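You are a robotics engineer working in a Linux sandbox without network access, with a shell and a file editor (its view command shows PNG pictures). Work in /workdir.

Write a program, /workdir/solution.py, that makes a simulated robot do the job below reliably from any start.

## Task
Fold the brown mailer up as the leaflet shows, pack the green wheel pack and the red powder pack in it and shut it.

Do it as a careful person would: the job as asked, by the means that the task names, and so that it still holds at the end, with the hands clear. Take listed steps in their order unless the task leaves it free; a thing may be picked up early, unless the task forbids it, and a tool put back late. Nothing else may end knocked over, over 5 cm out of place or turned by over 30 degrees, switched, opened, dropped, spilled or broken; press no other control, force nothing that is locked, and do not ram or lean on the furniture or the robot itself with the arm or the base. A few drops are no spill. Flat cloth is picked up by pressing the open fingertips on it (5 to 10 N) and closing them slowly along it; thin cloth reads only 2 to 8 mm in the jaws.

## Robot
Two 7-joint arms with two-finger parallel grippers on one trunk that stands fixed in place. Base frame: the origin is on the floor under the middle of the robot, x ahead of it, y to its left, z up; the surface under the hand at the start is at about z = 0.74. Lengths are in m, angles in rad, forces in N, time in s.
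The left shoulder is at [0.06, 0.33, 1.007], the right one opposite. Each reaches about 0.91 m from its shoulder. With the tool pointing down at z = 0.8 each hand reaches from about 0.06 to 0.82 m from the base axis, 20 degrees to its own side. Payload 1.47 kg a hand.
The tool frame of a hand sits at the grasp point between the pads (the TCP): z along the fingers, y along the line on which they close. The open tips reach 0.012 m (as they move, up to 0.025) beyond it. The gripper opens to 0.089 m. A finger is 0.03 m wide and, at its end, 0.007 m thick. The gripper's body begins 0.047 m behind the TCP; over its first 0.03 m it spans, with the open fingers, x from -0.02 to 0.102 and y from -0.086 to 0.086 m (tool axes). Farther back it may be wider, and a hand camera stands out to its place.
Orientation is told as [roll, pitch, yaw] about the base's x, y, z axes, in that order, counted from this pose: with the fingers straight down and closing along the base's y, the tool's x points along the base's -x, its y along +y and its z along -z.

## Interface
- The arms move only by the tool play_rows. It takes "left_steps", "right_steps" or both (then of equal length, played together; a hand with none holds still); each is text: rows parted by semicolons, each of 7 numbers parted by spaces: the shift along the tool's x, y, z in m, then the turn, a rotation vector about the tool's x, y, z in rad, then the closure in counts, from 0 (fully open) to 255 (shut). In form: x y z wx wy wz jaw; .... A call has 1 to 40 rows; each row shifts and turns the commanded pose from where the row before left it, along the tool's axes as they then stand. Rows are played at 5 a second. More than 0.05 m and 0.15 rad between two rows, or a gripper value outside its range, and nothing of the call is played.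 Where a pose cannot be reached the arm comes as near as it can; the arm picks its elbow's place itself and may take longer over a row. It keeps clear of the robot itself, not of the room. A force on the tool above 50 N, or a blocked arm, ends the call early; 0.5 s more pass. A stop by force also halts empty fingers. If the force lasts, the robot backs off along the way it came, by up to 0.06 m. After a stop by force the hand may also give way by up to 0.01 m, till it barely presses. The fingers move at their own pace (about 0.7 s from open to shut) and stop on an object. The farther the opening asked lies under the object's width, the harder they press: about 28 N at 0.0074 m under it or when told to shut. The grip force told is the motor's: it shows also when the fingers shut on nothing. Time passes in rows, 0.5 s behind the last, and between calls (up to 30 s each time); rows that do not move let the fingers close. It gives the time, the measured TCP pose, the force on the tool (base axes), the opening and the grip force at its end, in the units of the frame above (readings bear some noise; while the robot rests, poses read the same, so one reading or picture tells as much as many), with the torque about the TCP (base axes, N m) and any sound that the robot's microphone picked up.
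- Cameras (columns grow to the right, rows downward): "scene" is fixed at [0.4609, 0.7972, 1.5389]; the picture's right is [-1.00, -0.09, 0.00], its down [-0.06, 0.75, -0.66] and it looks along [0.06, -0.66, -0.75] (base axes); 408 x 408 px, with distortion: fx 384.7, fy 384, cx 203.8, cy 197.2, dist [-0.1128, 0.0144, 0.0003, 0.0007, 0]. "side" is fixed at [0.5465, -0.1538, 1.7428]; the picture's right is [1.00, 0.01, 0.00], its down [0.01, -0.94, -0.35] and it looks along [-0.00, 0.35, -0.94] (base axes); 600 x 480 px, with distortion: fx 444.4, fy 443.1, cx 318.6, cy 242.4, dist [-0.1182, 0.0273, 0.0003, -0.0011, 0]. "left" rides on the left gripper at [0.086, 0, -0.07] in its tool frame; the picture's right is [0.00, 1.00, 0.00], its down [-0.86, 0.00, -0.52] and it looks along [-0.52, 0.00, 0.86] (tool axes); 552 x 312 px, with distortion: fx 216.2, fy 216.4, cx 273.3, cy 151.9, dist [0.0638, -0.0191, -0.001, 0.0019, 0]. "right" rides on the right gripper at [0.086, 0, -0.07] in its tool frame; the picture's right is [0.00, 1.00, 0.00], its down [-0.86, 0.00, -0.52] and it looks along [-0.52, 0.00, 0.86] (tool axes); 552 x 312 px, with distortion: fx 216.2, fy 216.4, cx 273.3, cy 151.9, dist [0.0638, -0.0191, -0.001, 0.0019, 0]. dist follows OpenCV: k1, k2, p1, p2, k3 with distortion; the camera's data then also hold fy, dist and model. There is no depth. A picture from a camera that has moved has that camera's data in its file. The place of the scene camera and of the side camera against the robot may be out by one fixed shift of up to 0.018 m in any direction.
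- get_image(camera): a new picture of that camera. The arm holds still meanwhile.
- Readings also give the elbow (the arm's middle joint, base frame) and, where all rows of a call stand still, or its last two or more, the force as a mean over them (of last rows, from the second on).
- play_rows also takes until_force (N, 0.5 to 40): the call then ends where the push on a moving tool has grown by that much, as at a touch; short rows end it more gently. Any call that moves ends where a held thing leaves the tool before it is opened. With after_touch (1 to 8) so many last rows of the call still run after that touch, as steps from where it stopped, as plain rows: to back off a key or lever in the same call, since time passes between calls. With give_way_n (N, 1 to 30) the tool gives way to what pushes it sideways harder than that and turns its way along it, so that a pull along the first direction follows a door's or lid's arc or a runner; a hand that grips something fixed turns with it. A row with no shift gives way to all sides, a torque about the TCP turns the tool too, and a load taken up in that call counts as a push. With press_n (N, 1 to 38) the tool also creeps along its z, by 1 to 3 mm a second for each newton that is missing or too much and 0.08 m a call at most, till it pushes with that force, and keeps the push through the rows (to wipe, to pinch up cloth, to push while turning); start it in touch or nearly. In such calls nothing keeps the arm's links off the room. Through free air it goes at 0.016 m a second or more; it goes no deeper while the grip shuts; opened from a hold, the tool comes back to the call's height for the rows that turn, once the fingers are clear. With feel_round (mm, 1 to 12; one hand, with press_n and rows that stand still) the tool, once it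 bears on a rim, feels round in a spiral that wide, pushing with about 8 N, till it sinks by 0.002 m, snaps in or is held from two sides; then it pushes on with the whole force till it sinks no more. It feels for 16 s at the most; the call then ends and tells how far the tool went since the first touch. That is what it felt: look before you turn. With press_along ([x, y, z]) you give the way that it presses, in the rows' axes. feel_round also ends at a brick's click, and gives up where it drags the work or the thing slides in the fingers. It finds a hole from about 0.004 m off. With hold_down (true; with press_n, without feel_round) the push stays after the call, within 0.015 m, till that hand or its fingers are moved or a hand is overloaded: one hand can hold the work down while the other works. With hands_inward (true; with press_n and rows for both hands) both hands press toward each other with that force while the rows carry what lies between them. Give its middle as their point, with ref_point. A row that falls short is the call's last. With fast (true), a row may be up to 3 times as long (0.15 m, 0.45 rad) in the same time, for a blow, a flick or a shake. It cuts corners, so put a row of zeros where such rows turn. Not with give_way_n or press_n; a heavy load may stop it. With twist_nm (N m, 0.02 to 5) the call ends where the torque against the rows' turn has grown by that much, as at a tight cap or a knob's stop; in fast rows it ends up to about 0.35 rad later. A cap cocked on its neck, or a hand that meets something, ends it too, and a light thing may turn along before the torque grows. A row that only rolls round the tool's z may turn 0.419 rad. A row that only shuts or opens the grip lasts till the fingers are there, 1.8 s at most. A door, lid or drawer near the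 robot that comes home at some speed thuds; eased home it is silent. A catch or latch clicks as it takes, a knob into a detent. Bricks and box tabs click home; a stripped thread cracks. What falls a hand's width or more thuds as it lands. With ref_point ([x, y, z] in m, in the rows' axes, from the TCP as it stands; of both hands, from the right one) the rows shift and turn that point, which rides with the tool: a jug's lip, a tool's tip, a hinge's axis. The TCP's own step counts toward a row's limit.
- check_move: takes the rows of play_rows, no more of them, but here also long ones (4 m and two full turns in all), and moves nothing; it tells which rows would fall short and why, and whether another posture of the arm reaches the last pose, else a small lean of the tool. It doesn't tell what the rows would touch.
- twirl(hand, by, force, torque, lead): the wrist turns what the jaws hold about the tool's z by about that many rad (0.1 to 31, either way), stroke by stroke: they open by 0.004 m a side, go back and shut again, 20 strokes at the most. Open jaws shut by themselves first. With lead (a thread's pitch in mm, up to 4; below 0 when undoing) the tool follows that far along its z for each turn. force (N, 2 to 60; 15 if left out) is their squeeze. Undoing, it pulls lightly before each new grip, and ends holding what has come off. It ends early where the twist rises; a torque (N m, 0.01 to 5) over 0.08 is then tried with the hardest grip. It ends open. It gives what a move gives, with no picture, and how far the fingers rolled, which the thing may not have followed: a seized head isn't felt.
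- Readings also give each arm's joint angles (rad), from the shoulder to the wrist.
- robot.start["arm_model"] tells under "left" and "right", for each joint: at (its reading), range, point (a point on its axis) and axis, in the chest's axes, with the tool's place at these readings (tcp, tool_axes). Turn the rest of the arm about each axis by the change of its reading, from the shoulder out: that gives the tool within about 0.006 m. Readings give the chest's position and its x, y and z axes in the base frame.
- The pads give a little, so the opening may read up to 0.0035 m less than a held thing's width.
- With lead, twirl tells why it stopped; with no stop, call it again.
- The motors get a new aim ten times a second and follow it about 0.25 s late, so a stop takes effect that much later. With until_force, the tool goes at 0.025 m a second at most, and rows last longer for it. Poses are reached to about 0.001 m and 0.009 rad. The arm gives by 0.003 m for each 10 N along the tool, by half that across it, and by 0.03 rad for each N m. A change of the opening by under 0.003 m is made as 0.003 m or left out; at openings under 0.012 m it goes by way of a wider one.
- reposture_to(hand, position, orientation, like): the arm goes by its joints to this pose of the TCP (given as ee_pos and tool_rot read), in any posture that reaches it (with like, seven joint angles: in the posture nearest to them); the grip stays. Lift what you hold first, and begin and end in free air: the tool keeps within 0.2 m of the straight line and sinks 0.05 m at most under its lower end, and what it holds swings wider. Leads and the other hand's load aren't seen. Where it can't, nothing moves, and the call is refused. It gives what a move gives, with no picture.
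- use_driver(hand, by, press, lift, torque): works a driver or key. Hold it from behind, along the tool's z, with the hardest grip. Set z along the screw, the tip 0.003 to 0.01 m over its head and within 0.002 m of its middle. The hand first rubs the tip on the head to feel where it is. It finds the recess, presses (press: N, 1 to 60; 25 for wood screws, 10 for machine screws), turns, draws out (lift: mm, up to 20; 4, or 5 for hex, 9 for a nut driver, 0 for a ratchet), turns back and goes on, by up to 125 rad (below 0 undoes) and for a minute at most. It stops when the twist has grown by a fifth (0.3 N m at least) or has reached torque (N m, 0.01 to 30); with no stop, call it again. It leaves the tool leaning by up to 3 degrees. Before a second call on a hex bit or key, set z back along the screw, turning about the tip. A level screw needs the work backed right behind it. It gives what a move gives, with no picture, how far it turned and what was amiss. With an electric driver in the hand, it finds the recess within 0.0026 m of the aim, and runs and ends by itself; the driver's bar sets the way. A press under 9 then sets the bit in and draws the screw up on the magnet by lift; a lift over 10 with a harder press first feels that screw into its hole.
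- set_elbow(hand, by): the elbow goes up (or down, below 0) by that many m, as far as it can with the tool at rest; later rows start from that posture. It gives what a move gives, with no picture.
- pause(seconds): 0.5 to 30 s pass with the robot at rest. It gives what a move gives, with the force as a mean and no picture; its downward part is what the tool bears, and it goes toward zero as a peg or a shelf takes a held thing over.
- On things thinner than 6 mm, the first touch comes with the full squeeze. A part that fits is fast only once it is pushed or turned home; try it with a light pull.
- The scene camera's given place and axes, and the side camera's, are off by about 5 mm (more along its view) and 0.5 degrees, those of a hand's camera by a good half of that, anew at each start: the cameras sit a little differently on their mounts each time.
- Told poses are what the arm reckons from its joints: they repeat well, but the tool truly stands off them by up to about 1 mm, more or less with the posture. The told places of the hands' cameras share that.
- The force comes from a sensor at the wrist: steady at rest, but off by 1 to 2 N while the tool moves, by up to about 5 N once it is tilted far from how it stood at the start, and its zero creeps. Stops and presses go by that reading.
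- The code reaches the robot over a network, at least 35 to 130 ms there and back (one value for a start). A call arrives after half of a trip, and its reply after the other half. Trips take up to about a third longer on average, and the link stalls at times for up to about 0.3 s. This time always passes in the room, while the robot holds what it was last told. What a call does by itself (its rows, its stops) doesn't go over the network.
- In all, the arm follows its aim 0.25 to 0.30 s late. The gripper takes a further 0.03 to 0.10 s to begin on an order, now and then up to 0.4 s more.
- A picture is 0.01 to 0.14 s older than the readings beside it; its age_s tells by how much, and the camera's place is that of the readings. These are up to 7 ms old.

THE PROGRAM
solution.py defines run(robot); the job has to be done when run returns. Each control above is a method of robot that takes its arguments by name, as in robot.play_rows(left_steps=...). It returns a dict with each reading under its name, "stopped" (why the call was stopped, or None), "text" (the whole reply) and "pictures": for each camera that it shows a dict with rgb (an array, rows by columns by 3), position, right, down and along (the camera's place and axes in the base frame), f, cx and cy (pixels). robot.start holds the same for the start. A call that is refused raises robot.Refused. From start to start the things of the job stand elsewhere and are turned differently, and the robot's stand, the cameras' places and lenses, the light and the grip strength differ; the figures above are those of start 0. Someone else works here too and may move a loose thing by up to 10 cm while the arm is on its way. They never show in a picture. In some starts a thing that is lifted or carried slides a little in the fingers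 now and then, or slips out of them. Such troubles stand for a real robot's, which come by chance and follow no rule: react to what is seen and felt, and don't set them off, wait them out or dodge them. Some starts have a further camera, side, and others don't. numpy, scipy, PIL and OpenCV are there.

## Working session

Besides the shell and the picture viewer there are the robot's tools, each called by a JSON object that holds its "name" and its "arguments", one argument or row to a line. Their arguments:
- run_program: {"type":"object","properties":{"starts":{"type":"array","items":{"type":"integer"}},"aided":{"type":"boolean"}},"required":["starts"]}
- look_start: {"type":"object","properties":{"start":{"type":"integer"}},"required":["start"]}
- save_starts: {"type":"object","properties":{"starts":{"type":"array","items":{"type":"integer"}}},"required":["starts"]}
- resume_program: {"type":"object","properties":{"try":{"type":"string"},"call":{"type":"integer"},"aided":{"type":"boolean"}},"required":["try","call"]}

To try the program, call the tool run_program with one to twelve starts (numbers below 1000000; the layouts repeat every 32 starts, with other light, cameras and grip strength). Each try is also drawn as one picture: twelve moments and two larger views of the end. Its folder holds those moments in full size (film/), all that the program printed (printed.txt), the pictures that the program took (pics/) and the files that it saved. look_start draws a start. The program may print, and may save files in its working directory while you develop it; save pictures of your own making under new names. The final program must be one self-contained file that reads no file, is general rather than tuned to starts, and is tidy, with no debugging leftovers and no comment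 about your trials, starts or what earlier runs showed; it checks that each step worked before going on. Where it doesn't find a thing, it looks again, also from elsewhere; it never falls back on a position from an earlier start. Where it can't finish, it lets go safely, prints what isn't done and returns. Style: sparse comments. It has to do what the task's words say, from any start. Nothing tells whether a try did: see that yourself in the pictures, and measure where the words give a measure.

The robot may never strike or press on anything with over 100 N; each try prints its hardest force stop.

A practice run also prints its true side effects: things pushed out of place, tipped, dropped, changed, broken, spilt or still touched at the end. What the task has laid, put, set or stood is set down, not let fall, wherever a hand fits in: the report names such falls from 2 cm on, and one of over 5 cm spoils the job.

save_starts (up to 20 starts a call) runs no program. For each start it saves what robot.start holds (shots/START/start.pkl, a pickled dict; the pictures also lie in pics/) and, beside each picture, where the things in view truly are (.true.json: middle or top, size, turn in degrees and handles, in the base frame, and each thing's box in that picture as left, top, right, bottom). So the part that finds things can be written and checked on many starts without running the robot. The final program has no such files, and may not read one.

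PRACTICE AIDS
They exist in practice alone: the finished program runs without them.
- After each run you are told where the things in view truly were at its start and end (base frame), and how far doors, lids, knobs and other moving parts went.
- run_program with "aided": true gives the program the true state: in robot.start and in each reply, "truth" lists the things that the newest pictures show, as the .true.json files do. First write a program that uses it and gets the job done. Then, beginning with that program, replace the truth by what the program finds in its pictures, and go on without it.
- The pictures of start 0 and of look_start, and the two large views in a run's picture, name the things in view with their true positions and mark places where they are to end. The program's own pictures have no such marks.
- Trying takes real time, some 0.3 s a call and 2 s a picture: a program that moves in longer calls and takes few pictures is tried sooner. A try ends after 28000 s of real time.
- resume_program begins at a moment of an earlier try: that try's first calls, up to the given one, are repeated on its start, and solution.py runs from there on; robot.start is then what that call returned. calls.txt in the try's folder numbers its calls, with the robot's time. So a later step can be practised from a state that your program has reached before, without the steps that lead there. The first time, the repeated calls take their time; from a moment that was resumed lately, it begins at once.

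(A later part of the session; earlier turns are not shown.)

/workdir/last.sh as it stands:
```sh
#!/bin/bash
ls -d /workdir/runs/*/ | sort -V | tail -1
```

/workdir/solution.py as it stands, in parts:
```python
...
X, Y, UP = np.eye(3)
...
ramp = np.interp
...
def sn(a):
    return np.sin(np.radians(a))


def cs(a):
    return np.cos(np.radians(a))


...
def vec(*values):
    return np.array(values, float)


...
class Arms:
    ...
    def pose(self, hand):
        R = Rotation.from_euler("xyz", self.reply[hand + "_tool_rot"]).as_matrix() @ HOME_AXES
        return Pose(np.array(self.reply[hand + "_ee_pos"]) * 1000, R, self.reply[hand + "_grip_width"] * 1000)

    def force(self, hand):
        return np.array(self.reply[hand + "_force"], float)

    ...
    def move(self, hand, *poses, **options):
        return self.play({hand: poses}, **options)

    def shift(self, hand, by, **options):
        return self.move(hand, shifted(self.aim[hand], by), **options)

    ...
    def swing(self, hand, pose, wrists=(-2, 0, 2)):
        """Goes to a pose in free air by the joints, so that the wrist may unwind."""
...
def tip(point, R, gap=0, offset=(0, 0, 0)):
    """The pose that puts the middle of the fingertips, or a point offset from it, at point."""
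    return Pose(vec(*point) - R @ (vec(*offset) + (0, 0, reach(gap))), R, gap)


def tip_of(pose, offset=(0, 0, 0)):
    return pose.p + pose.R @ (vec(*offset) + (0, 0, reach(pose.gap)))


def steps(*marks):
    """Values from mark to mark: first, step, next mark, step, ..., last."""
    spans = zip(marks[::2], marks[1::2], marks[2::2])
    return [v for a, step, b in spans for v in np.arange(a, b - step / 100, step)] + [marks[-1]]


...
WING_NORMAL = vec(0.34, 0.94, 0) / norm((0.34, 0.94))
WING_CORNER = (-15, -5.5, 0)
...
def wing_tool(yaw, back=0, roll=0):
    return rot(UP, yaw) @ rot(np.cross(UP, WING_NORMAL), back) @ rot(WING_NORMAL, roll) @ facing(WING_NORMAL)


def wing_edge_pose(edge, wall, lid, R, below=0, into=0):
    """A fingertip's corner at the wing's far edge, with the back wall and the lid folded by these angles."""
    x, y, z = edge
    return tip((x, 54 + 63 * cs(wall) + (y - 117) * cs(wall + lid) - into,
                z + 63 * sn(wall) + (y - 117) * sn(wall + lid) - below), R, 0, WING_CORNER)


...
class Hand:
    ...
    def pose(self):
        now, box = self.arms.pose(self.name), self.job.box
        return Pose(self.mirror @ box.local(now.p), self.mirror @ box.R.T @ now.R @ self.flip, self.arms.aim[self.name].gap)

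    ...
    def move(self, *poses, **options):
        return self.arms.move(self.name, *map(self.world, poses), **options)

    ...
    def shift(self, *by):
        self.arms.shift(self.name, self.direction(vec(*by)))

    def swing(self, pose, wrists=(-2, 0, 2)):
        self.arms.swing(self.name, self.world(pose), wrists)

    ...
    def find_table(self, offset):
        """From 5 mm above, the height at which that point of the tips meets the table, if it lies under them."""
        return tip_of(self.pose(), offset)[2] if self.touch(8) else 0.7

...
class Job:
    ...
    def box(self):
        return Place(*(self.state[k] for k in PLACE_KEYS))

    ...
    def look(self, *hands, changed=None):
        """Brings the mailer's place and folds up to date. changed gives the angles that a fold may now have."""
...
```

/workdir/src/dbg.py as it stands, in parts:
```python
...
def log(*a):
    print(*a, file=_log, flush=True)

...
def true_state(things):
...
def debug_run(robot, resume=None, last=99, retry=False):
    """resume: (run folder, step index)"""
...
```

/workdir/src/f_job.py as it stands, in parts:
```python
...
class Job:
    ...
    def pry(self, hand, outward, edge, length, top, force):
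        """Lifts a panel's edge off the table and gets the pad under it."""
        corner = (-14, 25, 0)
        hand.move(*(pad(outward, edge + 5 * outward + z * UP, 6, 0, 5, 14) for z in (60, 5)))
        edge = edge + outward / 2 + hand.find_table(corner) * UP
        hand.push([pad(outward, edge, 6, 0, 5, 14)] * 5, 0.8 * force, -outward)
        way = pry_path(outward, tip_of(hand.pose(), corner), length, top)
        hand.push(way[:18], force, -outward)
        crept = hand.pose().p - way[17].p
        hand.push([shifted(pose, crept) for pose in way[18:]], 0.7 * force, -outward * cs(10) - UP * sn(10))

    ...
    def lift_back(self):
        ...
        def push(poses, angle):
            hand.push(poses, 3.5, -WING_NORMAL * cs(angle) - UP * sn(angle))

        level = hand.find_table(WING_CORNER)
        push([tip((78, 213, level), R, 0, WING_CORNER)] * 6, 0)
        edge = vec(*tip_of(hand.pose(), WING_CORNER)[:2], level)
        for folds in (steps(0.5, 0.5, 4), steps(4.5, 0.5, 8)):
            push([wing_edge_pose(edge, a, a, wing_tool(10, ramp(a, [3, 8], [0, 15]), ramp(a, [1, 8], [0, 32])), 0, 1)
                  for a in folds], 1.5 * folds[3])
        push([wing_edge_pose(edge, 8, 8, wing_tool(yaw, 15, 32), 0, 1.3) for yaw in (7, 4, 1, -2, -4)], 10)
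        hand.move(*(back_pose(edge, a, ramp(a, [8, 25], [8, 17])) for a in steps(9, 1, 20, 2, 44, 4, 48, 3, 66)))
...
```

```bash
cd /workdir && cat src/dbg.py b.sh lg.sh; grep -n '' runs/052_start20/log.txt | tail -25 | cut -c1-260; grep -n 'def back_lift' -A45 steps.py | cut -c1-200
```

```text
# ================================================================ debug tail (development only)
import os, pickle, time, traceback
np.set_printoptions(precision=1, suppress=True, linewidth=220)
_log = open("log.txt", "w") if os.path.exists(".link") else None
def log(*a):
    print(*a, file=_log, flush=True)

NAMES = {"front wall": "front", "back wall": "back", "lid": "lid", "tuck flap": "tuck"}
for _h in HANDS:
    NAMES.update({f"{_h} front ear": (_h, "front ear"), f"{_h} back ear": (_h, "back ear"), f"{_h} outer wall": (_h, "outer"),
                  f"{_h} wall top": (_h, "top"), f"{_h} inner wall": (_h, "inner"), f"{_h} lid wing": (_h, "wing")})
def short(k):
    return k[0].upper() if isinstance(k, str) else k[0][0] + "".join(w[0] for w in k[1].split())

def true_state(things):
    T = {t["name"].replace("brown mailer ", ""): t for t in things}
    if "brown mailer" not in T: return {}
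    m = T["brown mailer"]; out = {NAMES[k]: t["now"] for k, t in T.items() if k in NAMES}
    pts = [((0, 0), m["centre"][:2])]
    for k, t in T.items():
        k = NAMES.get(k)
        if k in ("front", "back") or k and k[1] == "outer": pts.append((PANELS[k].crease[:2], t["pivot"][:2]))
        elif k and k[1] in ("top", "inner") and t["pivot"][2] < .7425: pts.append((PANELS[k].crease[:2], t["pivot"][:2]))
    a, b = np.array([p[0] for p in pts], float), np.array([p[1] for p in pts]) * 1000
    da, db = a - a.mean(0), b - b.mean(0); w = 80. ** 2
    yaw = np.degrees(np.arctan2((da[:, 0] * db[:, 1] - da[:, 1] * db[:, 0]).sum() + w * sn(m["yaw"]), (da * db).sum() + w * cs(m["yaw"])))
    o = b.mean(0) - rot(UP, yaw)[:2, :2] @ a.mean(0)
    if "lid" in T and "back" not in out:
        d = Place(*o, yaw).local(np.array(T["lid"]["pivot"]) * 1000); out["back"] = np.degrees(np.arctan2(d[2] - 1.5, d[1] - 54))
    return dict(out, x=o[0], y=o[1], yaw=yaw, tilt=m["tilt"])

class Spy:
    """counts calls, keeps the newest truth"""
    def __init__(self, robot, calls=0):
        self.r, self.calls, self.start, self.Refused = robot, calls, robot.start, robot.Refused
        self.things = robot.start.get("truth", []); self.reply = robot.start; self.pics = []
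    def __getattr__(self, name):
        def call(**k):
            self.calls += 1
            try: r = getattr(self.r, name)(**k)
            except self.r.Refused as e: log("  REFUSED", name, str(e)[:300]); raise
            self.reply = r; self.things = r.get("truth", self.things)
            extra = [l[:160] for l in r["text"].split("\n") if not l.startswith(("t:", "left_", "right_", "chest", "stops so far", "picture", "left joints", "right joints")) and "as much as was asked" not in l and l.strip()]
            if extra and name != "get_image": log("  >> c%d" % self.calls, extra)
            if name == "get_image": self.pics.append((self.calls, k["camera"], r))
            return r
        return call


def tips(job, hands=None):
    out = ""
    for h in hands or job.hands:
        out += " %s%s F%s" % (h.name[0], tip_of(h.pose()), h.mirror @ job.box.R.T @ job.arms.force(h.name))
        if .5 < h.opening() < 87: out += " w%.1f" % h.opening()
    return out

def true_text(spy, job):
    T = true_state(spy.things)
    if not T: return "-"
    e = job.box.local(vec(T["x"], T["y"], TABLE))
    return "e(%.1f %.1f %.1f)%s " % (-e[0], -e[1], wrap(job.state["yaw"] - T["yaw"]), " TILT%d" % T["tilt"] if T["tilt"] > 1 else "") + " ".join(
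        "%s%.0f" % (short(k), T[k]) for k in PANELS if k in T and abs(T[k]) > 1.5)

def pack_text(spy, job):
    return " ".join("%s%s y%.0f%s" % (t["name"][0], job.box.local(np.array(t["centre"]) * 1000), wrap(t["yaw"] - job.box.yaw), " TILT%d" % t["tilt"] if t["tilt"] > 2 else "") for t in spy.things if "pack" in t["name"])

def instrument(job, spy, looks):
    look, view, play = job.look, job.view, job.arms.play
    def view2(name):
        v = view(name); c, _, r = spy.pics[-1]
        v.record = dict(call=c, hand=name, pic=r["pictures"][name], truth=r.get("truth"), colour=v.table_colour,
                        hidden=[p for h in HANDS for p in arm_solids(job.arms.pose(h), job.arms.elbow(h))]); job.seen.append(v)
        return v
    def look2(*hands, **k):
        before = job.state.copy(); job.seen = []
        try: return look(*hands, **k)
        finally:
            views = job.seen; T = true_state(spy.things)
            looks.append(dict(before=dict(before), after=dict(job.state), views=[v.record for v in views], args=k))
            est = " ".join("%s%.0f%s" % (short(n), job.state[n], "/%.0f" % T[n] if n in T else "") for n in PANELS
                           if n in (k.get("changed") or {}) or (n in T and abs(job.state[n] - T[n]) > 4) or (n in ("front", "back") and job.state[n] > 5))
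            log(" L%d c%d t%.0f %s ag%.2f/%d at(%.0f %.0f %.0f) %s | %s" % (len(looks) - 1, spy.calls, job.arms.reply["t"], "".join(v.hand[0] for v in views), *agreement(views, job.state),
                job.state["x"], job.state["y"], job.state["yaw"], true_text(spy, job).split(")")[0] + ")" + (" TILT" if T.get("tilt", 0) > 1 else ""), est))
    def play2(ways, *a, **k):
        try: return play(ways, *a, **k)
        finally: log("   . c%d t%.0f n%d%s%s | %s" % (spy.calls, job.arms.reply["t"], max(len(w) for w in ways.values()), " STOP" if job.arms.reply["stopped"] else "", tips(job), true_text(spy, job)))
    job.seen = []; job.look, job.view, job.arms.play = look2, view2, play2

def snapshot(job):
    return dict(state=dict(job.state), colours=job.colours, packs={h: p and (*p.o[:2], p.yaw) for h, p in job.packs.items()}, aim={h: tuple(a) for h, a in job.arms.aim.items()},
                holding=[next((k for k, v in globals().items() if k.startswith("HOLD_") and v is h.holding), h.holding) for h in job.hands], reply={k: v for k, v in job.arms.reply.items() if k != "pictures"})

def debug_run(robot, resume=None, last=99, retry=False):
    """resume: (run folder, step index)"""
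    first = 0; spy = Spy(robot); start = robot.start
    if resume:
        first = resume[1]; saved = pickle.load(open(f"/workdir/runs/{resume[0]}/job{first}.pkl", "rb"))
        start = spy.start = saved["start"]; spy.calls = saved["calls"]
    job = Job(spy); looks = []
    if resume:
        job.state.update(saved["state"]); job.colours = saved["colours"]; job.packs = {h: p and Place(*p) for h, p in saved["packs"].items()}
        job.arms.aim = {h: Pose(*a) for h, a in saved["aim"].items()}; job.arms.reply = saved["reply"]
        for h, k in zip(job.hands, saved["holding"]): h.holding = globals().get(k, k) if k else None
    instrument(job, spy, looks); summary = "done"
    try:
        for i, (name, step) in list(enumerate(job.plan()))[first:last + 1]:
            pickle.dump(dict(snapshot(job), start={k: v for k, v in start.items() if k != "pictures"}, calls=spy.calls), open(f"job{i}.pkl", "wb"))
            log("== %d %s c%d t%.0f %s" % (i, name, spy.calls, job.arms.reply["t"], pack_text(spy, job)))
            job.do(step) if retry else step()
        pickle.dump(dict(snapshot(job), start={k: v for k, v in start.items() if k != "pictures"}, calls=spy.calls), open(f"job{i + 1}.pkl", "wb"))
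    except Exception as e:
        summary = "FAIL %d %s: %s" % (i, name, str(e)[:200])
        log("".join(traceback.format_tb(e.__traceback__)[1:-1]) if isinstance(e, Trouble) else traceback.format_exc())
        spy.get_image(camera="scene")
    log("== END c%d t%.0f %s | %s %s" % (spy.calls, job.arms.reply["t"], summary, true_text(spy, job), pack_text(spy, job)))
    pickle.dump(looks, open("looks.pkl", "wb"))
#!/bin/bash
# b.sh "args of debug_run"
cd /workdir; cat src/[a-g]_*.py src/dbg.py > solution.py; printf "\n\ndef run(robot):\n    debug_run(robot, $1)\n" >> solution.py; python3 -c "import solution"
#!/bin/bash
# lg.sh [run-prefix] : log without the per-move lines
d=${1:+$(ls -d /workdir/runs/$1*/)}; d=${d:-$(/workdir/last.sh)}
for x in $d; do echo "#### $x"; grep -v '^   \. ' $x/log.txt | cut -c1-220; done
39: L4 c64 t118 r ag0.92/103 at(487 2 -90) e(-0.2 -0.3 0.3) | F24/25
40:   . c65 t124 n26 l[ 4.4 15.   7.8] F[-1.5  2.1 22.1] r[57.4  8.6 51.8] F[-0. -4.  5.] w50.8 | e(-0.6 -0.9 -0.3) F137 lfe-4 rfe-4
41:   . c67 t147 n8 l[ 4.4 15.   7.8] F[-0.9  1.7 22.8] r[ 57.7 -60.5 107.9] F[0.  0.4 0.2] w50.4 | e(-0.6 -1.0 -0.3) F82
42:   . c68 t149 n2 l[ 4.4 15.   7.8] F[-0.6  1.6 23.8] r[129.7 -19.5 191.4] F[ 0.3 -0.3  0.4] | e(-0.6 -1.0 -0.3) F82
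43: L5 c69 t149 r ag0.94/171 at(488 1 -89) e(1.1 -0.4 0.2) | F82/82
44:== 4 raise the back wall c69 t149 g[-450.6   55.8   10. ] y20 r[263.5 118.1   9. ] y-10
45: L6 c70 t149 r ag0.97/180 at(487 1 -89) e(0.3 -0.7 0.2) | F82/82
46:   . c72 t154 n2 l[ 5.2 14.8  7.8] F[-1.2  1.7 22.7] r[ 87.3 232.1   5.3] F[0.2 0.3 0. ] | e(0.3 -0.6 0.2) F82
47:   . c73 t156 n1 STOP l[ 5.2 14.8  7.8] F[-1.3  1.9 22.5] r[ 87.3 231.8   0.5] F[ 0.2 -0.1  0.4] | e(0.3 -0.6 0.2) F82
48:   . c74 t158 n6 l[ 5.2 14.7  7.8] F[-1.1  1.8 23. ] r[ 85.8 227.    1.4] F[0.7 2.8 0.7] | e(0.3 -0.6 0.2) F82
49:   . c75 t160 n8 l[ 5.3 14.5  7.8] F[-0.9  1.3 23. ] r[ 83.5 219.   14.9] F[-0.  -0.2  0.5] | e(0.3 -0.6 0.2) F82
50:   . c76 t162 n8 l[ 5.3 14.5  7.8] F[-0.8  1.4 23.5] r[ 79.7 210.5  29.8] F[0.2 0.3 0.1] | e(0.3 -0.6 0.2) F82
51:   . c77 t164 n5 l[ 5.3 14.5  7.8] F[-0.8  1.4 22.9] r[ 85.8 211.9  26.7] F[ 0.1 -0.   0.3] | e(0.3 -0.6 0.2) F82
52:   . c78 t171 n31 l[ 5.3 14.5  7.8] F[-0.6  1.2 23.4] r[ 83.4 105.2 143.1] F[ 0.1 -0.1  0.4] | e(0.2 -0.7 0.2) F82
53:   . c79 t173 n9 l[ 5.3 14.5  7.8] F[-1.1  1.3 22.8] r[ 87.  213.4  51.4] F[ 0.3 -0.   0.2] | e(0.3 -0.6 0.2) F82
54:   . c80 t176 n2 l[131.2 -22.  175.6] F[-0.5  0.4  0.2] r[ 87.  213.5  51.2] F[0.2 0.2 0.1] | e(0.6 -0.1 0.3) F82
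55: L7 c81 t176 l ag0.96/195 at(487 1 -89) e(0.5 -0.5 0.2) | F82/82 B0/0 L0/0
56:  File "solution.py", line 1034, in raise_back
57:    self.lift_back()
58:    ~~~~~~~~~~~~~~^^
59:  File "solution.py", line 1030, in lift_back
60:    self.check("back", 15)
61:    ~~~~~~~~~~^^^^^^^^^^^^
62:
63:== END c82 t176 FAIL 4 raise the back wall: the back stands at 0 degrees | e(0.5 -0.5 0.2) F82 g[-449.8   56.1   10. ] y20 r[264.3 118.9   9. ] y-10
107:def back_lift(A):
108-    h = "right"; C = Lid(A); off = C.off; X = 78; Y = 212
109-    n = A.B.v(.34, .94, 0)
110-    R = C.ori(10, 0, 0)
111-    posture(A, h, A.w(h, 130, 180, 120, R)[0], R)
112-    A.one(h, [A.w(h, X + 1.7, Y + 5, 60, R, 255, off)]); A.pic("right")
113-    A.one(h, [A.w(h, X + 1.7, Y + 5, 5, R, 255, off)])
114-    assert A.touch(h); C.z0 = A.at(h, off)[2]; A.st("table", [h])
115-    along = lambda t: dict(press_n=3.5, press_along=list(A.cmd[h][1].T @ (-n * cs(t) - [0, 0, sn(t)])))
116-    A.one(h, [A.w(h, X, Y, C.z0, R, 255, off)] * 6, **along(0)); A.st("edge", [h])
117-    C.x0, y0, _ = A.at(h, off); C.L = y0 - 117
118-    for ks in (np.arange(.5, 4.1, .5), np.arange(4.5, 8.1, .5)):
119-        A.one(h, [C.P(k, k, C.ori(10, np.interp(k, [3, 8], [0, 15]), np.interp(k, [1, 8], [0, 32])), 0, 1) for k in ks], **along(ks[3] * 1.5)); A.st("lid%d" % ks[-1], [h])
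120-    A.one(h, [C.P(8, 8, C.ori(y, 15, 32), 0, 1.3) for y in (7, 4, 1, -2, -4)], **along(10)); A.st("walk", [h])
121-    K = lambda b: np.interp(b, [8, 25], [8, 17])
122-    A.one(h, [C.Q(b, K(b)) for b in [*range(9, 21, 1), *range(22, 46, 2), *range(48, 67, 3)]]); A.st("b66", [h])
123-    A.one(h, [C.Q(b, 10, 8, -3) for b in range(66, 17, -6)]); A.st("free", [h])
124-
125-def back_fold(A):
126-    h = "right"; C = Lid(A)
127-    A.one(h, [C.Q(b, 14, 8, 0) for b in [*range(18, 60, 3), *range(60, 129, 4)]]); A.st("b128", [h])
128-    A.last = A.robot.pause(seconds=20)
129-    A.one(h, [C.Q(b, 10, 8, 0) for b in range(128, 55, -8)]); A.st("free", [h])
130-    A.one(h, [A.w(h, 190, 130, 150, A.cmd[h][1]), A.w(h, 190, -60, 150, A.cmd[h][1])])
131-
132-UP = np.array([0, 0, 1.])
133-def rd(axis, a): return rot(axis, np.radians(a))
134-
135-class Pad:
136-    """the outer finger's pad of an open hand, facing an edge whose outward direction is d (box frame)"""
137-    def __init__(self, A, h, d, cam, g=50, high=1):
138-        self.A, self.h, self.g = A, h, g
139-        self.D = A.B.v(d[0], d[1], 0); self.e = np.cross(UP, self.D); self.R0 = A.tool(h, cam)
140-        self.sy = np.sign(self.R0[:, 1] @ self.D); self.high = high; self.sx = np.sign(self.R0[:, 0] @ self.e) * high
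141-        self.d = np.array([d[0], d[1], 0.]); self.eb = np.cross(UP, self.d) * high
142-    def ori(self, lean, roll=0, yaw=0):
143-        return rd(UP, yaw * self.high) @ rd(self.e, lean) @ rd(self.D, roll * self.high) @ self.R0
144-    def local(self, u=0, v=0):
145-        return np.array([u * self.sx, self.sy * self.g / 2, tipz(self.g) - v]) / 1000
146-    def __call__(self, pt, lean, roll=0, yaw=0, u=0, v=0):
147-        R = self.ori(lean, roll, yaw)
148-        return self.A.B.p(*pt) - R @ self.local(u, v), R, jaw_of(self.g)
149-    def now(self, u=0, v=0):
150-        p, R = self.A.pose(self.h)
151-        return self.A.B.inv(p + R @ self.local(u, v))
152-    def push(self, n, t=0):
```

```bash
cd /workdir && sed -n 78,107p steps.py | cut -c1-220; ls runs | tr '\n' ' '; grep -l 'lid4' runs/*/printed.txt runs/*/log.txt 2>/dev/null; for f in $(grep -l 'lid4' runs/*/printed.txt runs/*/log.txt 2>/dev/null); do echo $f; grep -E '^(table|edge|lid4|lid8|walk|b66)' $f | cut -c1-220; done
```

```text
def hold_flap(A, h):
    R = A.tool(h, -90, 10)
    A.one(h, [A.w(h, 170, 0, 70, R, 70), A.w(h, 170, 0, 8, R, 70)])
    A.press(h, 20); A.st("hold", [h]); A.look()

def hold_floor(A, h, x, y, out, fwd, n=20):
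    R = A.tool(h, -90, out, fwd)
    A.one(h, [A.w(h, x, y, 100, R), A.w(h, x, y, 12, R)])
    A.press(h, n); A.st("hold", [h]); A.look()

def tipz(g): return -30 + np.sqrt(55 ** 2 - (g / 2 - 9.3) ** 2)
def jaw_of(g): return int(round(255 * (1 - g / 88.8)))

class Lid:
    """poses of the right fingertip's corner behind the far edge of the right wing"""
    off = (-15, -5.5, 0)
    def __init__(self, A):
        self.A = A; self.x0, self.L, self.z0 = 78.7, 95.9, .6
    def ori(self, yaw, back, roll):
        n = self.A.B.v(.34, .94, 0); e = self.A.B.v(.94, -.34, 0)
        return rot([0, 0, 1], np.radians(yaw)) @ rot(e, -np.radians(back)) @ rot(n, np.radians(roll)) @ frame([0, 0, -1], n)
    def P(self, b, k, R, dz=0, dy=0):
        t = b + k
        return self.A.w("right", self.x0, 54 + 63 * cs(b) + self.L * cs(t) - dy, self.z0 + 63 * sn(b) + self.L * sn(t) - dz, R, 255, self.off)
    def Q(self, b, k, dz=None, dy=None):
        t = b + k
        R = self.ori(np.interp(t, [30, 70], [-4, 15]), np.interp(t, [40, 90], [15, 5]), 32)
        return self.P(b, k, R, np.interp(t, [50, 90], [0, 8]) if dz is None else dz, np.interp(t, [16, 30], [.7, 0]) if dy is None else dy)

def back_lift(A):
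003_start21 004_start16 005_start16 006_start16 007_start16 008_start16 009_start16 010_start16 011_start16 012_start17 013_start17 014_start17 015_start17 016_start17 017_start17 018_start17 019_start17 020_start17 021_start17 022_start17 023_start17 024_start17 025_start4 026_start4 027_start4 028_start4 029_start4 030_start4 031_start4 032_start4 033_start4 034_start4 035_start4 036_start4 037_start4 038_start4 039_start4 040_start4 041_start4 042_start4 043_start4 044_start4 045_start4 046_start4 047_start4 048_start4 049_start4 050_start4 051_start0 051_start1 051_start10 051_start12 051_start14 051_start18 051_start22 051_start24 052_start20 runs/020_start17/log.txt
runs/021_start17/log.txt
runs/024_start17/log.txt
runs/033_start4/log.txt
runs/045_start4/log.txt
runs/046_start4/log.txt
runs/047_start4/log.txt
runs/048_start4/log.txt
runs/049_start4/log.txt
runs/020_start17/log.txt
table      t=35 r[ 88.  230.7   0.5] F[ 0.2 -0.   0.2] oF[-4.2 -4.6 16.9] | M[0.485, -0.003, 0.741] y-87.0 t0 
edge       t=37 r[ 86.6 226.8   1.5] F[0.8 3.8 0.3] oF[-3.8 -4.8 17. ] | M[0.485, -0.003, 0.741] y-87.0 t0 
lid4       t=39 r[ 86.8 225.4  16.2] F[0.8 4.5 0.6] oF[-3.5 -4.9 18.6] | M[0.485, -0.003, 0.741] y-88.0 t0 B=4 LID=3 rw=-1
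lid8       t=42 r[ 86.6 222.1  29.4] F[1.6 3.9 0. ] oF[-4.  -5.2 18.9] | M[0.485, -0.004, 0.741] y-88.0 t0 B=8 LID=7 rw=-1
walk       t=43 r[ 89.3 221.6  29.3] F[1.  2.6 0.3] oF[-3.3 -4.7 18.6] | M[0.485, -0.004, 0.741] y-88.0 t0 B=8 LID=7
runs/021_start17/log.txt
table      t=35 r[ 87.5 230.6   0.6] F[ 0.1 -0.2  0. ] oF[-3.9 -4.9 17.1] | M[0.485, -0.003, 0.741] y-87.0 t0 
edge       t=37 r[ 87.  226.6   2.1] F[0.7 3.9 0.1] oF[-3.6 -4.7 17.1] | M[0.485, -0.003, 0.741] y-87.0 t0 
lid4       t=39 r[ 87.  225.4  16.3] F[1.4 4.  0.6] oF[-3.9 -5.  17.4] | M[0.485, -0.003, 0.741] y-88.0 t0 B=4 LID=3 rw=-1
lid8       t=42 r[ 87.3 221.9  28.6] F[1.7 4.5 0.4] oF[-3.5 -5.3 19.1] | M[0.485, -0.004, 0.741] y-88.0 t0 B=8 LID=6
walk       t=43 r[ 89.6 221.4  29.9] F[1.2 3.8 0.3] oF[-3.7 -5.1 19.1] | M[0.485, -0.004, 0.741] y-88.0 t0 B=8 LID=7 rw=1
runs/024_start17/log.txt
edge 58.3  t=41 r[ 40.9 -87.3   1.3] F[ 1.7 -5.4  0.5] w51.5 oF[-3.3 -4.4 21.4] | M[0.488, -0.003, 0.741] y-87.0 t0 
table      t=62 r[ 87.5 230.2   3.6] F[ 0.1 -0.2  0. ] oF[-2.4 -1.9 22.1] | M[0.491, -0.003, 0.741] y-87.0 t0 
edge       t=64 r[ 83.5 219.4   3.7] F[0.  0.1 0.1] oF[-2.6 -1.8 21.5] | M[0.491, -0.003, 0.741] y-87.0 t0 
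lid4       t=66 r[ 78.4 205.6  17.9] F[-0.3 -0.3  0.5] oF[-2.6 -2.2 22.2] | M[0.491, -0.003, 0.741] y-87.0 t0 
lid8       t=68 r[ 78. 202.  30.] F[-0.3 -0.3  0.3] oF[-2.3 -1.8 21.4] | M[0.491, -0.003, 0.741] y-87.0 t0 
walk       t=70 r[ 82.5 202.7  28.7] F[-0.  -0.6  0.5] oF[-3.  -2.2 22.7] | M[0.491, -0.003, 0.741] y-87.0 t0 
b66        t=77 r[ 80.9 103.7 137.2] F[-0.1 -0.3  0.5] oF[-2.3 -2.  21.3] | M[0.491, -0.003, 0.741] y-87.0 t0 
runs/033_start4/log.txt
table 0.7  t=37 r[ 43.7 -97.4   1.8] F[-0.2 -0.2  0.1] w50.3 oF[-4.4 -7.1 21.8] | M[0.487, -0.002, 0.741] y-92.0 t0 
edge [  28.3 -114.1    0.7] t=38 r[ 44.3 -90.3   1.8] F[ 0.6 -3.4  0.8] w51.1 oF[-3.9 -5.4 22.1] | M[0.489, -0.002, 0.741] y-92.0 t0 
table      t=82 r[ 87.7 230.8   0.1] F[-0.3 -0.2  0.2] oF[ 0.4  2.4 21.6] | M[0.496, -0.005, 0.741] y-88.0 t0 F=81 lfe=-1 rfe=-1
edge       t=84 r[ 87.1 226.3   0.5] F[1.1 3.6 0.1] oF[-0.   1.7 22.1] | M[0.496, -0.005, 0.741] y-88.0 t0 F=81 lfe=-1 rfe=-1
lid4       t=86 r[ 87.2 224.8  16.7] F[0.6 4.2 0. ] oF[-0.3  1.4 22.6] | M[0.496, -0.005, 0.741] y-88.0 t0 F=81 B=4 LID=3 lfe=-1 rfe=-1 rw=-1
lid8       t=88 r[ 86.6 221.2  28.1] F[1.3 4.9 0.1] oF[ 0.1  1.4 21.8] | M[0.496, -0.005, 0.741] y-88.0 t0 F=81 B=8 LID=6 lfe=-1 rfe=-1 rw=-1
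walk       t=90 r[ 90.1 220.6  28.9] F[ 0.6  3.6 -0.2] oF[-0.8  0.8 23.2] | M[0.495, -0.005, 0.741] y-88.0 t0 F=81 B=8 LID=7 lfe=-1 rfe=-1 rw=1
b66        t=97 r[ 84.6 103.6 141.5] F[0.6 1.5 0.3] ERR1.7 oF[-0.5  0.8 22.4] | M[0.495, -0.005, 0.741] y-89.0 t0 F=81 B=70 LID=10 lfe=-1 rfe=-1 rw=3
runs/045_start4/log.txt
lid45      t=530 l[-14.6   2.3 172.2] F[-1.3  0.3  4. ] ERR3.7 w81.9 oF[ 0.7 -1.3 16.8] | M[0.561, 0.004, 0.741] y-82.0 t0 F=90 B=91 LID=21 TUCK=34 lw=90 rw=79
runs/046_start4/log.txt
lid45      t=540 l[ 11.3   2.6 169.2] F[-0.6  0.4  0.6] w79.2 oF[ 0.8 -0.1 21.3] | M[0.571, 0.001, 0.741] y-89.0 t0 F=90 B=91 LID=40 TUCK=5 lw=92 rw=93
runs/047_start4/log.txt
lid45      t=540 l[ 10.9   2.8 169.6] F[-1.3  0.5  1. ] ERR1.5 w80.0 oF[ 0.9 -0.3 21.6] | M[0.571, 0.001, 0.741] y-89.0 t0 F=90 B=91 LID=40 TUCK=4 lw=92 rw=93
runs/048_start4/log.txt
lid45      t=540 l[ 11.8   3.1 168.6] F[-1.1  0.4  1.1] w79.2 oF[ 1.  -0.5 21.9] | M[0.571, 0.001, 0.741] y-89.0 t0 F=90 B=91 LID=40 TUCK=5 lw=92 rw=93
runs/049_start4/log.txt
lid45      t=542 l[ -8.6 -28.  172.4] F[-0.3  1.1  0.4] oF[ 0.6 -0.3 21.4] | M[0.571, 0.001, 0.741] y-89.0 t0 F=90 B=91 LID=40 TUCK=3 lw=92 rw=93
```

```bash
cd /workdir
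cat > x.sh <<'E'
#!/bin/bash
# x.sh file : src + dbg + experiment file (defines run)
cd /workdir; cat src/[a-g]_*.py src/dbg.py $1 > solution.py; python3 -c "import solution"
E
chmod +x x.sh
cat > exp/x1.py <<'E'

def trial(job, force, down, pre, rows):
    hand, R = job.right, wing_tool(10)
    hand.move(tip((90, 240, 40), R, 0, WING_CORNER), tip((130, 180, 120), R))
    job.look()
    hand.move(*(tip((79.7, 218, z), R, 0, WING_CORNER) for z in (60, 5)))
    out = []
    def note(tag):
        T = true_state(job.robot.things)
        out.append("%s%s F%s B%.0f L%.0f" % (tag, tip_of(hand.pose(), WING_CORNER), job.box.R.T @ job.arms.force("right"), T.get("back", -1), T.get("lid", -1)))
    def push(poses, angle):
        hand.push(poses, force, -WING_NORMAL * cs(angle) - UP * sn(angle))
    level = hand.find_table(WING_CORNER); out.append("lev%.1f" % level)
    push([tip((78, 213, level - pre), R, 0, WING_CORNER)] * 6, down); note("edge")
    edge = vec(*tip_of(hand.pose(), WING_CORNER)[:2], level)
    for folds in rows:
        push([wing_edge_pose(edge, a, a, wing_tool(10, ramp(a, [3, 8], [0, 15]), ramp(a, [1, 8], [0, 32])), 0, 1)
              for a in folds], 1.5 * folds[len(folds) // 2 - 1]); note("a%d" % folds[-1])
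    push([wing_edge_pose(edge, 8, 8, wing_tool(yaw, 15, 32), 0, 1.3) for yaw in (7, 4, 1, -2, -4)], 10); note("walk")
    log("T f%.1f d%d p%.1f n%d: " % (force, down, pre, sum(map(len, rows))) + " | ".join(out))
    hand.shift(8, 22, -5)

def run(robot):
    def step(self):
        self.right.swing(tip((130, 180, 120), wing_tool(10)))
        slow, fast = (steps(0.5, 0.5, 4), steps(4.5, 0.5, 8)), (steps(1, 1, 8),)
        for args in ((3.5, 0, 0, slow), (3.5, 0, 1, slow), (5, 0, 0, slow), (5, 0, 1, slow), (3.5, 0, 1, fast), (5, 0, 1, fast), (3.5, 20, 0, slow), (5, 20, 0, fast)):
            trial(self, *args)
    Job.raise_back = step
    debug_run(robot, resume=("052_start20", 4), last=4)
E
./x.sh exp/x1.py
```

```text
(no output)
```

{"name": "resume_program", "arguments": {
  "try": "052_start20",
  "call": 69,
  "aided": true
}}

```text
start 20: the program ran to its end; ended at 274 s after 70 calls; force stops 0; side effects: ml box is still touched; picture: runs/053_start20/film.png
truly, at the start (base frame, m): brown mailer middle [0.499, 0.034, 0.741], turned -101.0 degrees; green wheel pack middle [0.536, 0.452, 0.75], turned -69.0 degrees; brown mailer inside top [0.503, 0.033, 0.743], turned -101.0 degrees; red powder pack middle [0.541, -0.193, 0.749], turned -101.0 degrees; brown mailer left inner wall middle [0.533, 0.215, 0.741], turned to 0.0 degrees (shut 90.0, open 0.0); brown mailer right inner wall middle [0.465, -0.147, 0.741], turned to 0.0 degrees (shut 90.0, open 0.0); brown mailer right wall top middle [0.472, -0.113, 0.741], turned to 0.0 degrees (shut 90.0, open 0.0); brown mailer left wall top middle [0.527, 0.181, 0.741], turned to 0.0 degrees (shut 90.0, open 0.0); brown mailer right outer wall middle [0.478, -0.079, 0.741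], turned to -0.0 degrees (shut 90.0, open 0.0); brown mailer left front ear middle [0.435, 0.151, 0.741], turned to -0.0 degrees (shut 90.0, open 0.0); brown mailer right front ear middle [0.397, -0.053, 0.741], turned to -0.0 degrees (shut 90.0, open 0.0); brown mailer left outer wall middle [0.52, 0.147, 0.741], turned to -0.0 degrees (shut 90.0, open 0.0); brown mailer right back ear middle [0.563, -0.084, 0.741], turned to 0.0 degrees (shut 90.0, open 0.0); brown mailer front wall middle [0.415, 0.049, 0.741], turned to 0.0 degrees (shut 90.0, open 0.0); brown mailer left back ear middle [0.601, 0.12, 0.741], turned to 0.0 degrees (shut 90.0, open 0.0); brown mailer back wall middle [0.583, 0.018, 0.741], turned to -0.0 degrees (shut 90.0, open 0.0)
truly, at the end (base frame, m): brown mailer middle [0.484, 0.003, 0.741], turned -91.0 degrees; green wheel pack middle [0.536, 0.452, 0.75], turned -69.0 degrees; brown mailer inside top [0.488, 0.003, 0.743], turned -91.0 degrees; red powder pack middle [0.61, -0.261, 0.749], turned -99.0 degrees; brown mailer front wall middle [0.426, 0.003, 0.772], turned to 81.7 degrees (shut 90.0, open 0.0); brown mailer back wall middle [0.57, 0.001, 0.742], turned to 0.2 degrees (shut 90.0, open 0.0); brown mailer right lid wing middle [0.653, -0.095, 0.742], turned to 0.7 degrees (shut 90.0, open 0.0); brown mailer left outer wall middle [0.486, 0.118, 0.742], turned to 0.0 degrees (shut 90.0, open 0.0); brown mailer tuck flap middle [0.734, -0.001, 0.742], turned to 0.4 degrees (shut 90.0, open 0.0); brown mailer left back ear middle [0.57, 0.105, 0.742], turned to 0.0 degrees (shut 90.0, open 0.0); brown mailer left front ear middle [0.427, 0.107, 0.771], turned to -1.0 degrees (shut 90.0, open 0.0); brown mailer right outer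 wall middle [0.483, -0.112, 0.742], turned to 0.0 degrees (shut 90.0, open 0.0); brown mailer lid middle [0.654, 0.0, 0.742], turned to -0.3 degrees (shut 90.0, open 0.0); brown mailer right back ear middle [0.567, -0.102, 0.742], turned to 0.1 degrees (shut 90.0, open 0.0); brown mailer right front ear middle [0.424, -0.1, 0.771], turned to -1.0 degrees (shut 90.0, open 0.0); brown mailer left wall top middle [0.487, 0.152, 0.742], turned to -0.0 degrees (shut 90.0, open 0.0)
truly, parts that move: brown mailer left inner wall turns from 90 (shut) to 0 (open) degrees: 0 at the start, 0 to 0 on the way, -0 at the end; brown mailer right inner wall turns from 90 (shut) to 0 (open) degrees: 0 at the start, 0 to 0 on the way, -0 at the end; brown mailer right wall top turns from 90 (shut) to 0 (open) degrees: 0 at the start, 0 to 0 on the way, -0 at the end; brown mailer left wall top turns from 90 (shut) to 0 (open) degrees: 0 at the start, 0 to 0 on the way, -0 at the end; brown mailer right outer wall turns from 90 (shut) to 0 (open) degrees: -0 at the start, -0 to 0.1 on the way, 0 at the end; brown mailer left front ear turns from 90 (shut) to 0 (open) degrees: -0 at the start, -5.5 to -0 on the way, -1 at the end; brown mailer right front ear turns from 90 (shut) to 0 (open) degrees: -0 at the start, -5.5 to -0 on the way, -1 at the end; brown mailer left outer wall turns from 90 (shut) to 0 (open) degrees: -0 at the start, -0 to -0 on the way, 0 at the end
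```

```bash
cd /workdir && grep -E '^(T|==| L)' $(./last.sh)/log.txt | cut -c1-330
```

```text
== 4 raise the back wall c69 t149 g[-450.6   55.8   10. ] y20 r[263.5 118.1   9. ] y-10
 L0 c72 t154 r ag0.99/180 at(488 0 -89) e(1.1 -0.4 0.2) | F82/82
T f3.5 d0 p0.0 n16: lev0.4 | edge[ 78.4 212.7   1.2] F[0.7 3.  0.1] B0 L-0 | a4[ 79.  210.9  18.1] F[1.7 3.8 0.1] B4 L3 | a8[ 79.3 208.9  35.5] F[3.  3.5 0.4] B8 L6 | walk[ 79.3 210.4  35.8] F[1.5 3.4 0.5] B8 L7
 L1 c81 t170 r ag0.99/173 at(487 1 -89) e(0.8 0.1 0.2) | F82/82
T f3.5 d0 p1.0 n16: lev0.4 | edge[ 78.1 212.7   0.2] F[1.6 3.6 0.2] B0 L-0 | a4[ 78.2 211.4  17.6] F[1.  3.9 0.3] B4 L3 | a8[ 78.8 208.7  36.1] F[2.1 3.7 0.6] B8 L6 | walk[ 79.1 210.4  35.9] F[1.3 3.2 0.2] B8 L7
 L2 c90 t186 r ag1.00/173 at(487 1 -89) e(1.1 0.1 0.2) | F82/82
T f5.0 d0 p0.0 n16: lev0.4 | edge[ 78.9 211.9   1.2] F[1.8 4.9 0.2] B0 L0 | a4[ 79.5 210.4  18.1] F[1.4 4.8 0.2] B4 L3 | a8[ 80.  207.7  35.9] F[2.6 5.2 0.4] B8 L7 | walk[ 80.  209.4  35.7] F[2.3 4.9 0.2] B8 L7
 L3 c99 t204 r ag0.90/157 at(487 1 -90) e(1.3 0.3 0.3) | F82/82
T f5.0 d0 p1.0 n16: lev0.4 | edge[ 77.6 211.9   0.7] F[0.9 4.6 0.3] B0 L1 | a4[ 78.8 209.6  17.5] F[1.1 5.2 0.3] B4 L4 | a8[ 78.1 206.6  35.9] F[1.9 5.3 0.7] B9 L8 | walk[ 77.5 208.3  34.8] F[0.7 4.1 0.3] B9 L7
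 L4 c108 t220 r ag0.98/173 at(485 1 -90) e(1.5 -0.9 -0.1) | F82/82
T f3.5 d0 p1.0 n8: lev0.3 | edge[ 78.4 213.1   0.1] F[1.6 3.1 0.6] B0 L-0 | a8[ 79.7 209.1  35.5] F[2.6 4.8 0.3] B8 L7 | walk[ 78.9 211.2  35.9] F[1.5 3.2 0.3] B8 L7
 L5 c116 t233 r ag0.83/146 at(487 2 -90) e(0.2 1.4 0.0) | F82/82
T f5.0 d0 p1.0 n8: lev0.5 | edge[ 78.2 210.8   0.2] F[1.3 4.7 0. ] B0 L-0 | a8[ 80.3 206.1  36.2] F[3.1 5.8 0.4] B8 L8 | walk[ 79.6 208.4  35. ] F[3.3 3.8 0.5] B8 L7
 L6 c124 t246 r ag0.99/174 at(485 1 -90) e(1.1 0.1 0.1) | F82/82
T f3.5 d20 p0.0 n16: lev0.7 | edge[ 77.8 212.7   0.8] F[0.5 3.  0.1] B0 L-0 | a4[ 78.8 211.2  17.5] F[2.2 3.4 0.2] B4 L3 | a8[ 78.7 209.1  35.7] F[2.4 3.8 0.4] B8 L6 | walk[ 79.  210.7  36.4] F[1.6 3.8 0.1] B8 L7
 L7 c133 t263 r ag0.99/173 at(485 1 -90) e(1.1 0.1 0.1) | F82/82
T f5.0 d20 p0.0 n8: lev0.5 | edge[ 78.  212.5   0.3] F[0.9 4.9 0.7] B0 L-0 | a8[ 80.1 207.5  35.6] F[2.7 5.1 1.1] B8 L7 | walk[ 78.7 209.7  35.4] F[2.  4.4 0.4] B8 L7
== END c139 t274 done | e(1.2 0.8 0.6) F82 g[-450.9   48.    10. ] y21 r[261.6 126.6   9. ] y-9
```

```bash
cd /workdir && python3 - <<'E'
p='src/f_job.py'; s=open(p).read()
s=s.replace("""            hand.push(poses, 3.5, -WING_NORMAL * cs(angle) - UP * sn(angle))

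        level = hand.find_table(WING_CORNER)
        push([tip((78, 213, level), R, 0, WING_CORNER)] * 6, 0)
        edge = vec(*tip_of(hand.pose(), WING_CORNER)[:2], level)
        for folds in (steps(0.5, 0.5, 4), steps(4.5, 0.5, 8)):
            push([wing_edge_pose(edge, a, a, wing_tool(10, ramp(a, [3, 8], [0, 15]), ramp(a, [1, 8], [0, 32])), 0, 1)
                  for a in folds], 1.5 * folds[3])
""","""            hand.push(poses, 4, -WING_NORMAL * cs(angle) - UP * sn(angle))

        level = hand.find_table(WING_CORNER)
        push([tip((78, 213, level - 1), R, 0, WING_CORNER)] * 6, 0)
        edge = vec(*tip_of(hand.pose(), WING_CORNER)[:2], level)
        push([wing_edge_pose(edge, a, a, wing_tool(10, ramp(a, [3, 8], [0, 15]), ramp(a, [1, 8], [0, 32])), 0, 1)
              for a in steps(0.5, 0.75, 8)], 6)
""")
s=s.replace("edge = edge + outward / 2 + hand.find_table(corner) * UP","edge = edge + outward / 2 + (hand.find_table(corner) - 0.7) * UP")
open(p,'w').write(s)
E
./b.sh 'resume=("052_start20",4)'
```

```text
(no output)
```

{"name": "resume_program", "arguments": {
  "try": "052_start20",
  "call": 69,
  "aided": true
}}

```text
start 20: the program ran to its end; ended at 266 s after 44 calls; force stops 0; side effects: ml box is still touched; picture: runs/054_start20/film.png
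truly, at the start (base frame, m): brown mailer middle [0.499, 0.034, 0.741], turned -101.0 degrees; green wheel pack middle [0.536, 0.452, 0.75], turned -69.0 degrees; brown mailer inside top [0.503, 0.033, 0.743], turned -101.0 degrees; red powder pack middle [0.541, -0.193, 0.749], turned -101.0 degrees; brown mailer left inner wall middle [0.533, 0.215, 0.741], turned to 0.0 degrees (shut 90.0, open 0.0); brown mailer right inner wall middle [0.465, -0.147, 0.741], turned to 0.0 degrees (shut 90.0, open 0.0); brown mailer right wall top middle [0.472, -0.113, 0.741], turned to 0.0 degrees (shut 90.0, open 0.0); brown mailer left wall top middle [0.527, 0.181, 0.741], turned to 0.0 degrees (shut 90.0, open 0.0); brown mailer right outer wall middle [0.478, -0.079, 0.741], turned to -0.0 degrees (shut 90.0, open 0.0); brown mailer left front ear middle [0.435, 0.151, 0.741], turned to -0.0 degrees (shut 90.0, open 0.0); brown mailer right front ear middle [0.397, -0.053, 0.741], turned to -0.0 degrees (shut 90.0, open 0.0); brown mailer left outer wall middle [0.52, 0.147, 0.741], turned to -0.0 degrees (shut 90.0, open 0.0); brown mailer right back ear middle [0.563, -0.084, 0.741], turned to 0.0 degrees (shut 90.0, open 0.0); brown mailer front wall middle [0.415, 0.049, 0.741], turned to 0.0 degrees (shut 90.0, open 0.0); brown mailer left back ear middle [0.601, 0.12, 0.741], turned to 0.0 degrees (shut 90.0, open 0.0); brown mailer back wall middle [0.583, 0.018, 0.741], turned to -0.0 degrees (shut 90.0, open 0.0)
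truly, at the end (base frame, m): brown mailer middle [0.493, 0.0, 0.741], turned -94.0 degrees; green wheel pack middle [0.536, 0.452, 0.75], turned -69.0 degrees; brown mailer inside top [0.497, 0.0, 0.743], turned -94.0 degrees; red powder pack middle [0.61, -0.261, 0.749], turned -99.0 degrees; brown mailer front wall middle [0.435, 0.004, 0.772], turned to 81.7 degrees (shut 90.0, open 0.0); brown mailer back wall middle [0.557, -0.004, 0.772], turned to 71.8 degrees (shut 90.0, open 0.0); brown mailer right outer wall middle [0.486, -0.115, 0.742], turned to 0.6 degrees (shut 90.0, open 0.0); brown mailer right front ear middle [0.428, -0.1, 0.771], turned to -1.0 degrees (shut 90.0, open 0.0); brown mailer right back ear middle [0.55, -0.108, 0.77], turned to -1.3 degrees (shut 90.0, open 0.0); brown mailer lid middle [0.583, -0.006, 0.851], turned to 0.5 degrees (shut 90.0, open 0.0); brown mailer left back ear middle [0.54, 0.083, 0.777], turned to 75.3 degrees (shut 90.0, open 0.0); brown mailer right lid wing middle [0.576, -0.101, 0.852], turned to 1.4 degrees (shut 90.0, open 0.0); brown mailer right inner wall middle [0.481, -0.184, 0.743], turned to -0.0 degrees (shut 90.0, open 0.0); brown mailer left front ear middle [0.441, 0.107, 0.771], turned to -1.0 degrees (shut 90.0, open 0.0); brown mailer left outer wall middle [0.501, 0.115, 0.742], turned to 0.1 degrees (shut 90.0, open 0.0); brown mailer left lid wing middle [0.584, 0.089, 0.853], turned to 14.0 degrees (shut 90.0, open 0.0)
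truly, parts that move: brown mailer left inner wall turns from 90 (shut) to 0 (open) degrees: 0 at the start, 0 to 0.6 on the way, 0.4 at the end; brown mailer right inner wall turns from 90 (shut) to 0 (open) degrees: 0 at the start, 0 to 0 on the way, -0 at the end; brown mailer right wall top turns from 90 (shut) to 0 (open) degrees: 0 at the start, 0 to 0 on the way, -0 at the end; brown mailer left wall top turns from 90 (shut) to 0 (open) degrees: 0 at the start, -0.5 to 0 on the way, -0.5 at the end; brown mailer right outer wall turns from 90 (shut) to 0 (open) degrees: -0 at the start, -0 to 0.7 on the way, 0.6 at the end; brown mailer left front ear turns from 90 (shut) to 0 (open) degrees: -0 at the start, -1.1 to -0 on the way, -1 at the end; brown mailer right front ear turns from 90 (shut) to 0 (open) degrees: -0 at the start, -1.1 to -0 on the way, -1 at the end; brown mailer left outer wall turns from 90 (shut) to 0 (open) degrees: -0 at the start, -0 to 0.1 on the way, 0.1 at the end
```

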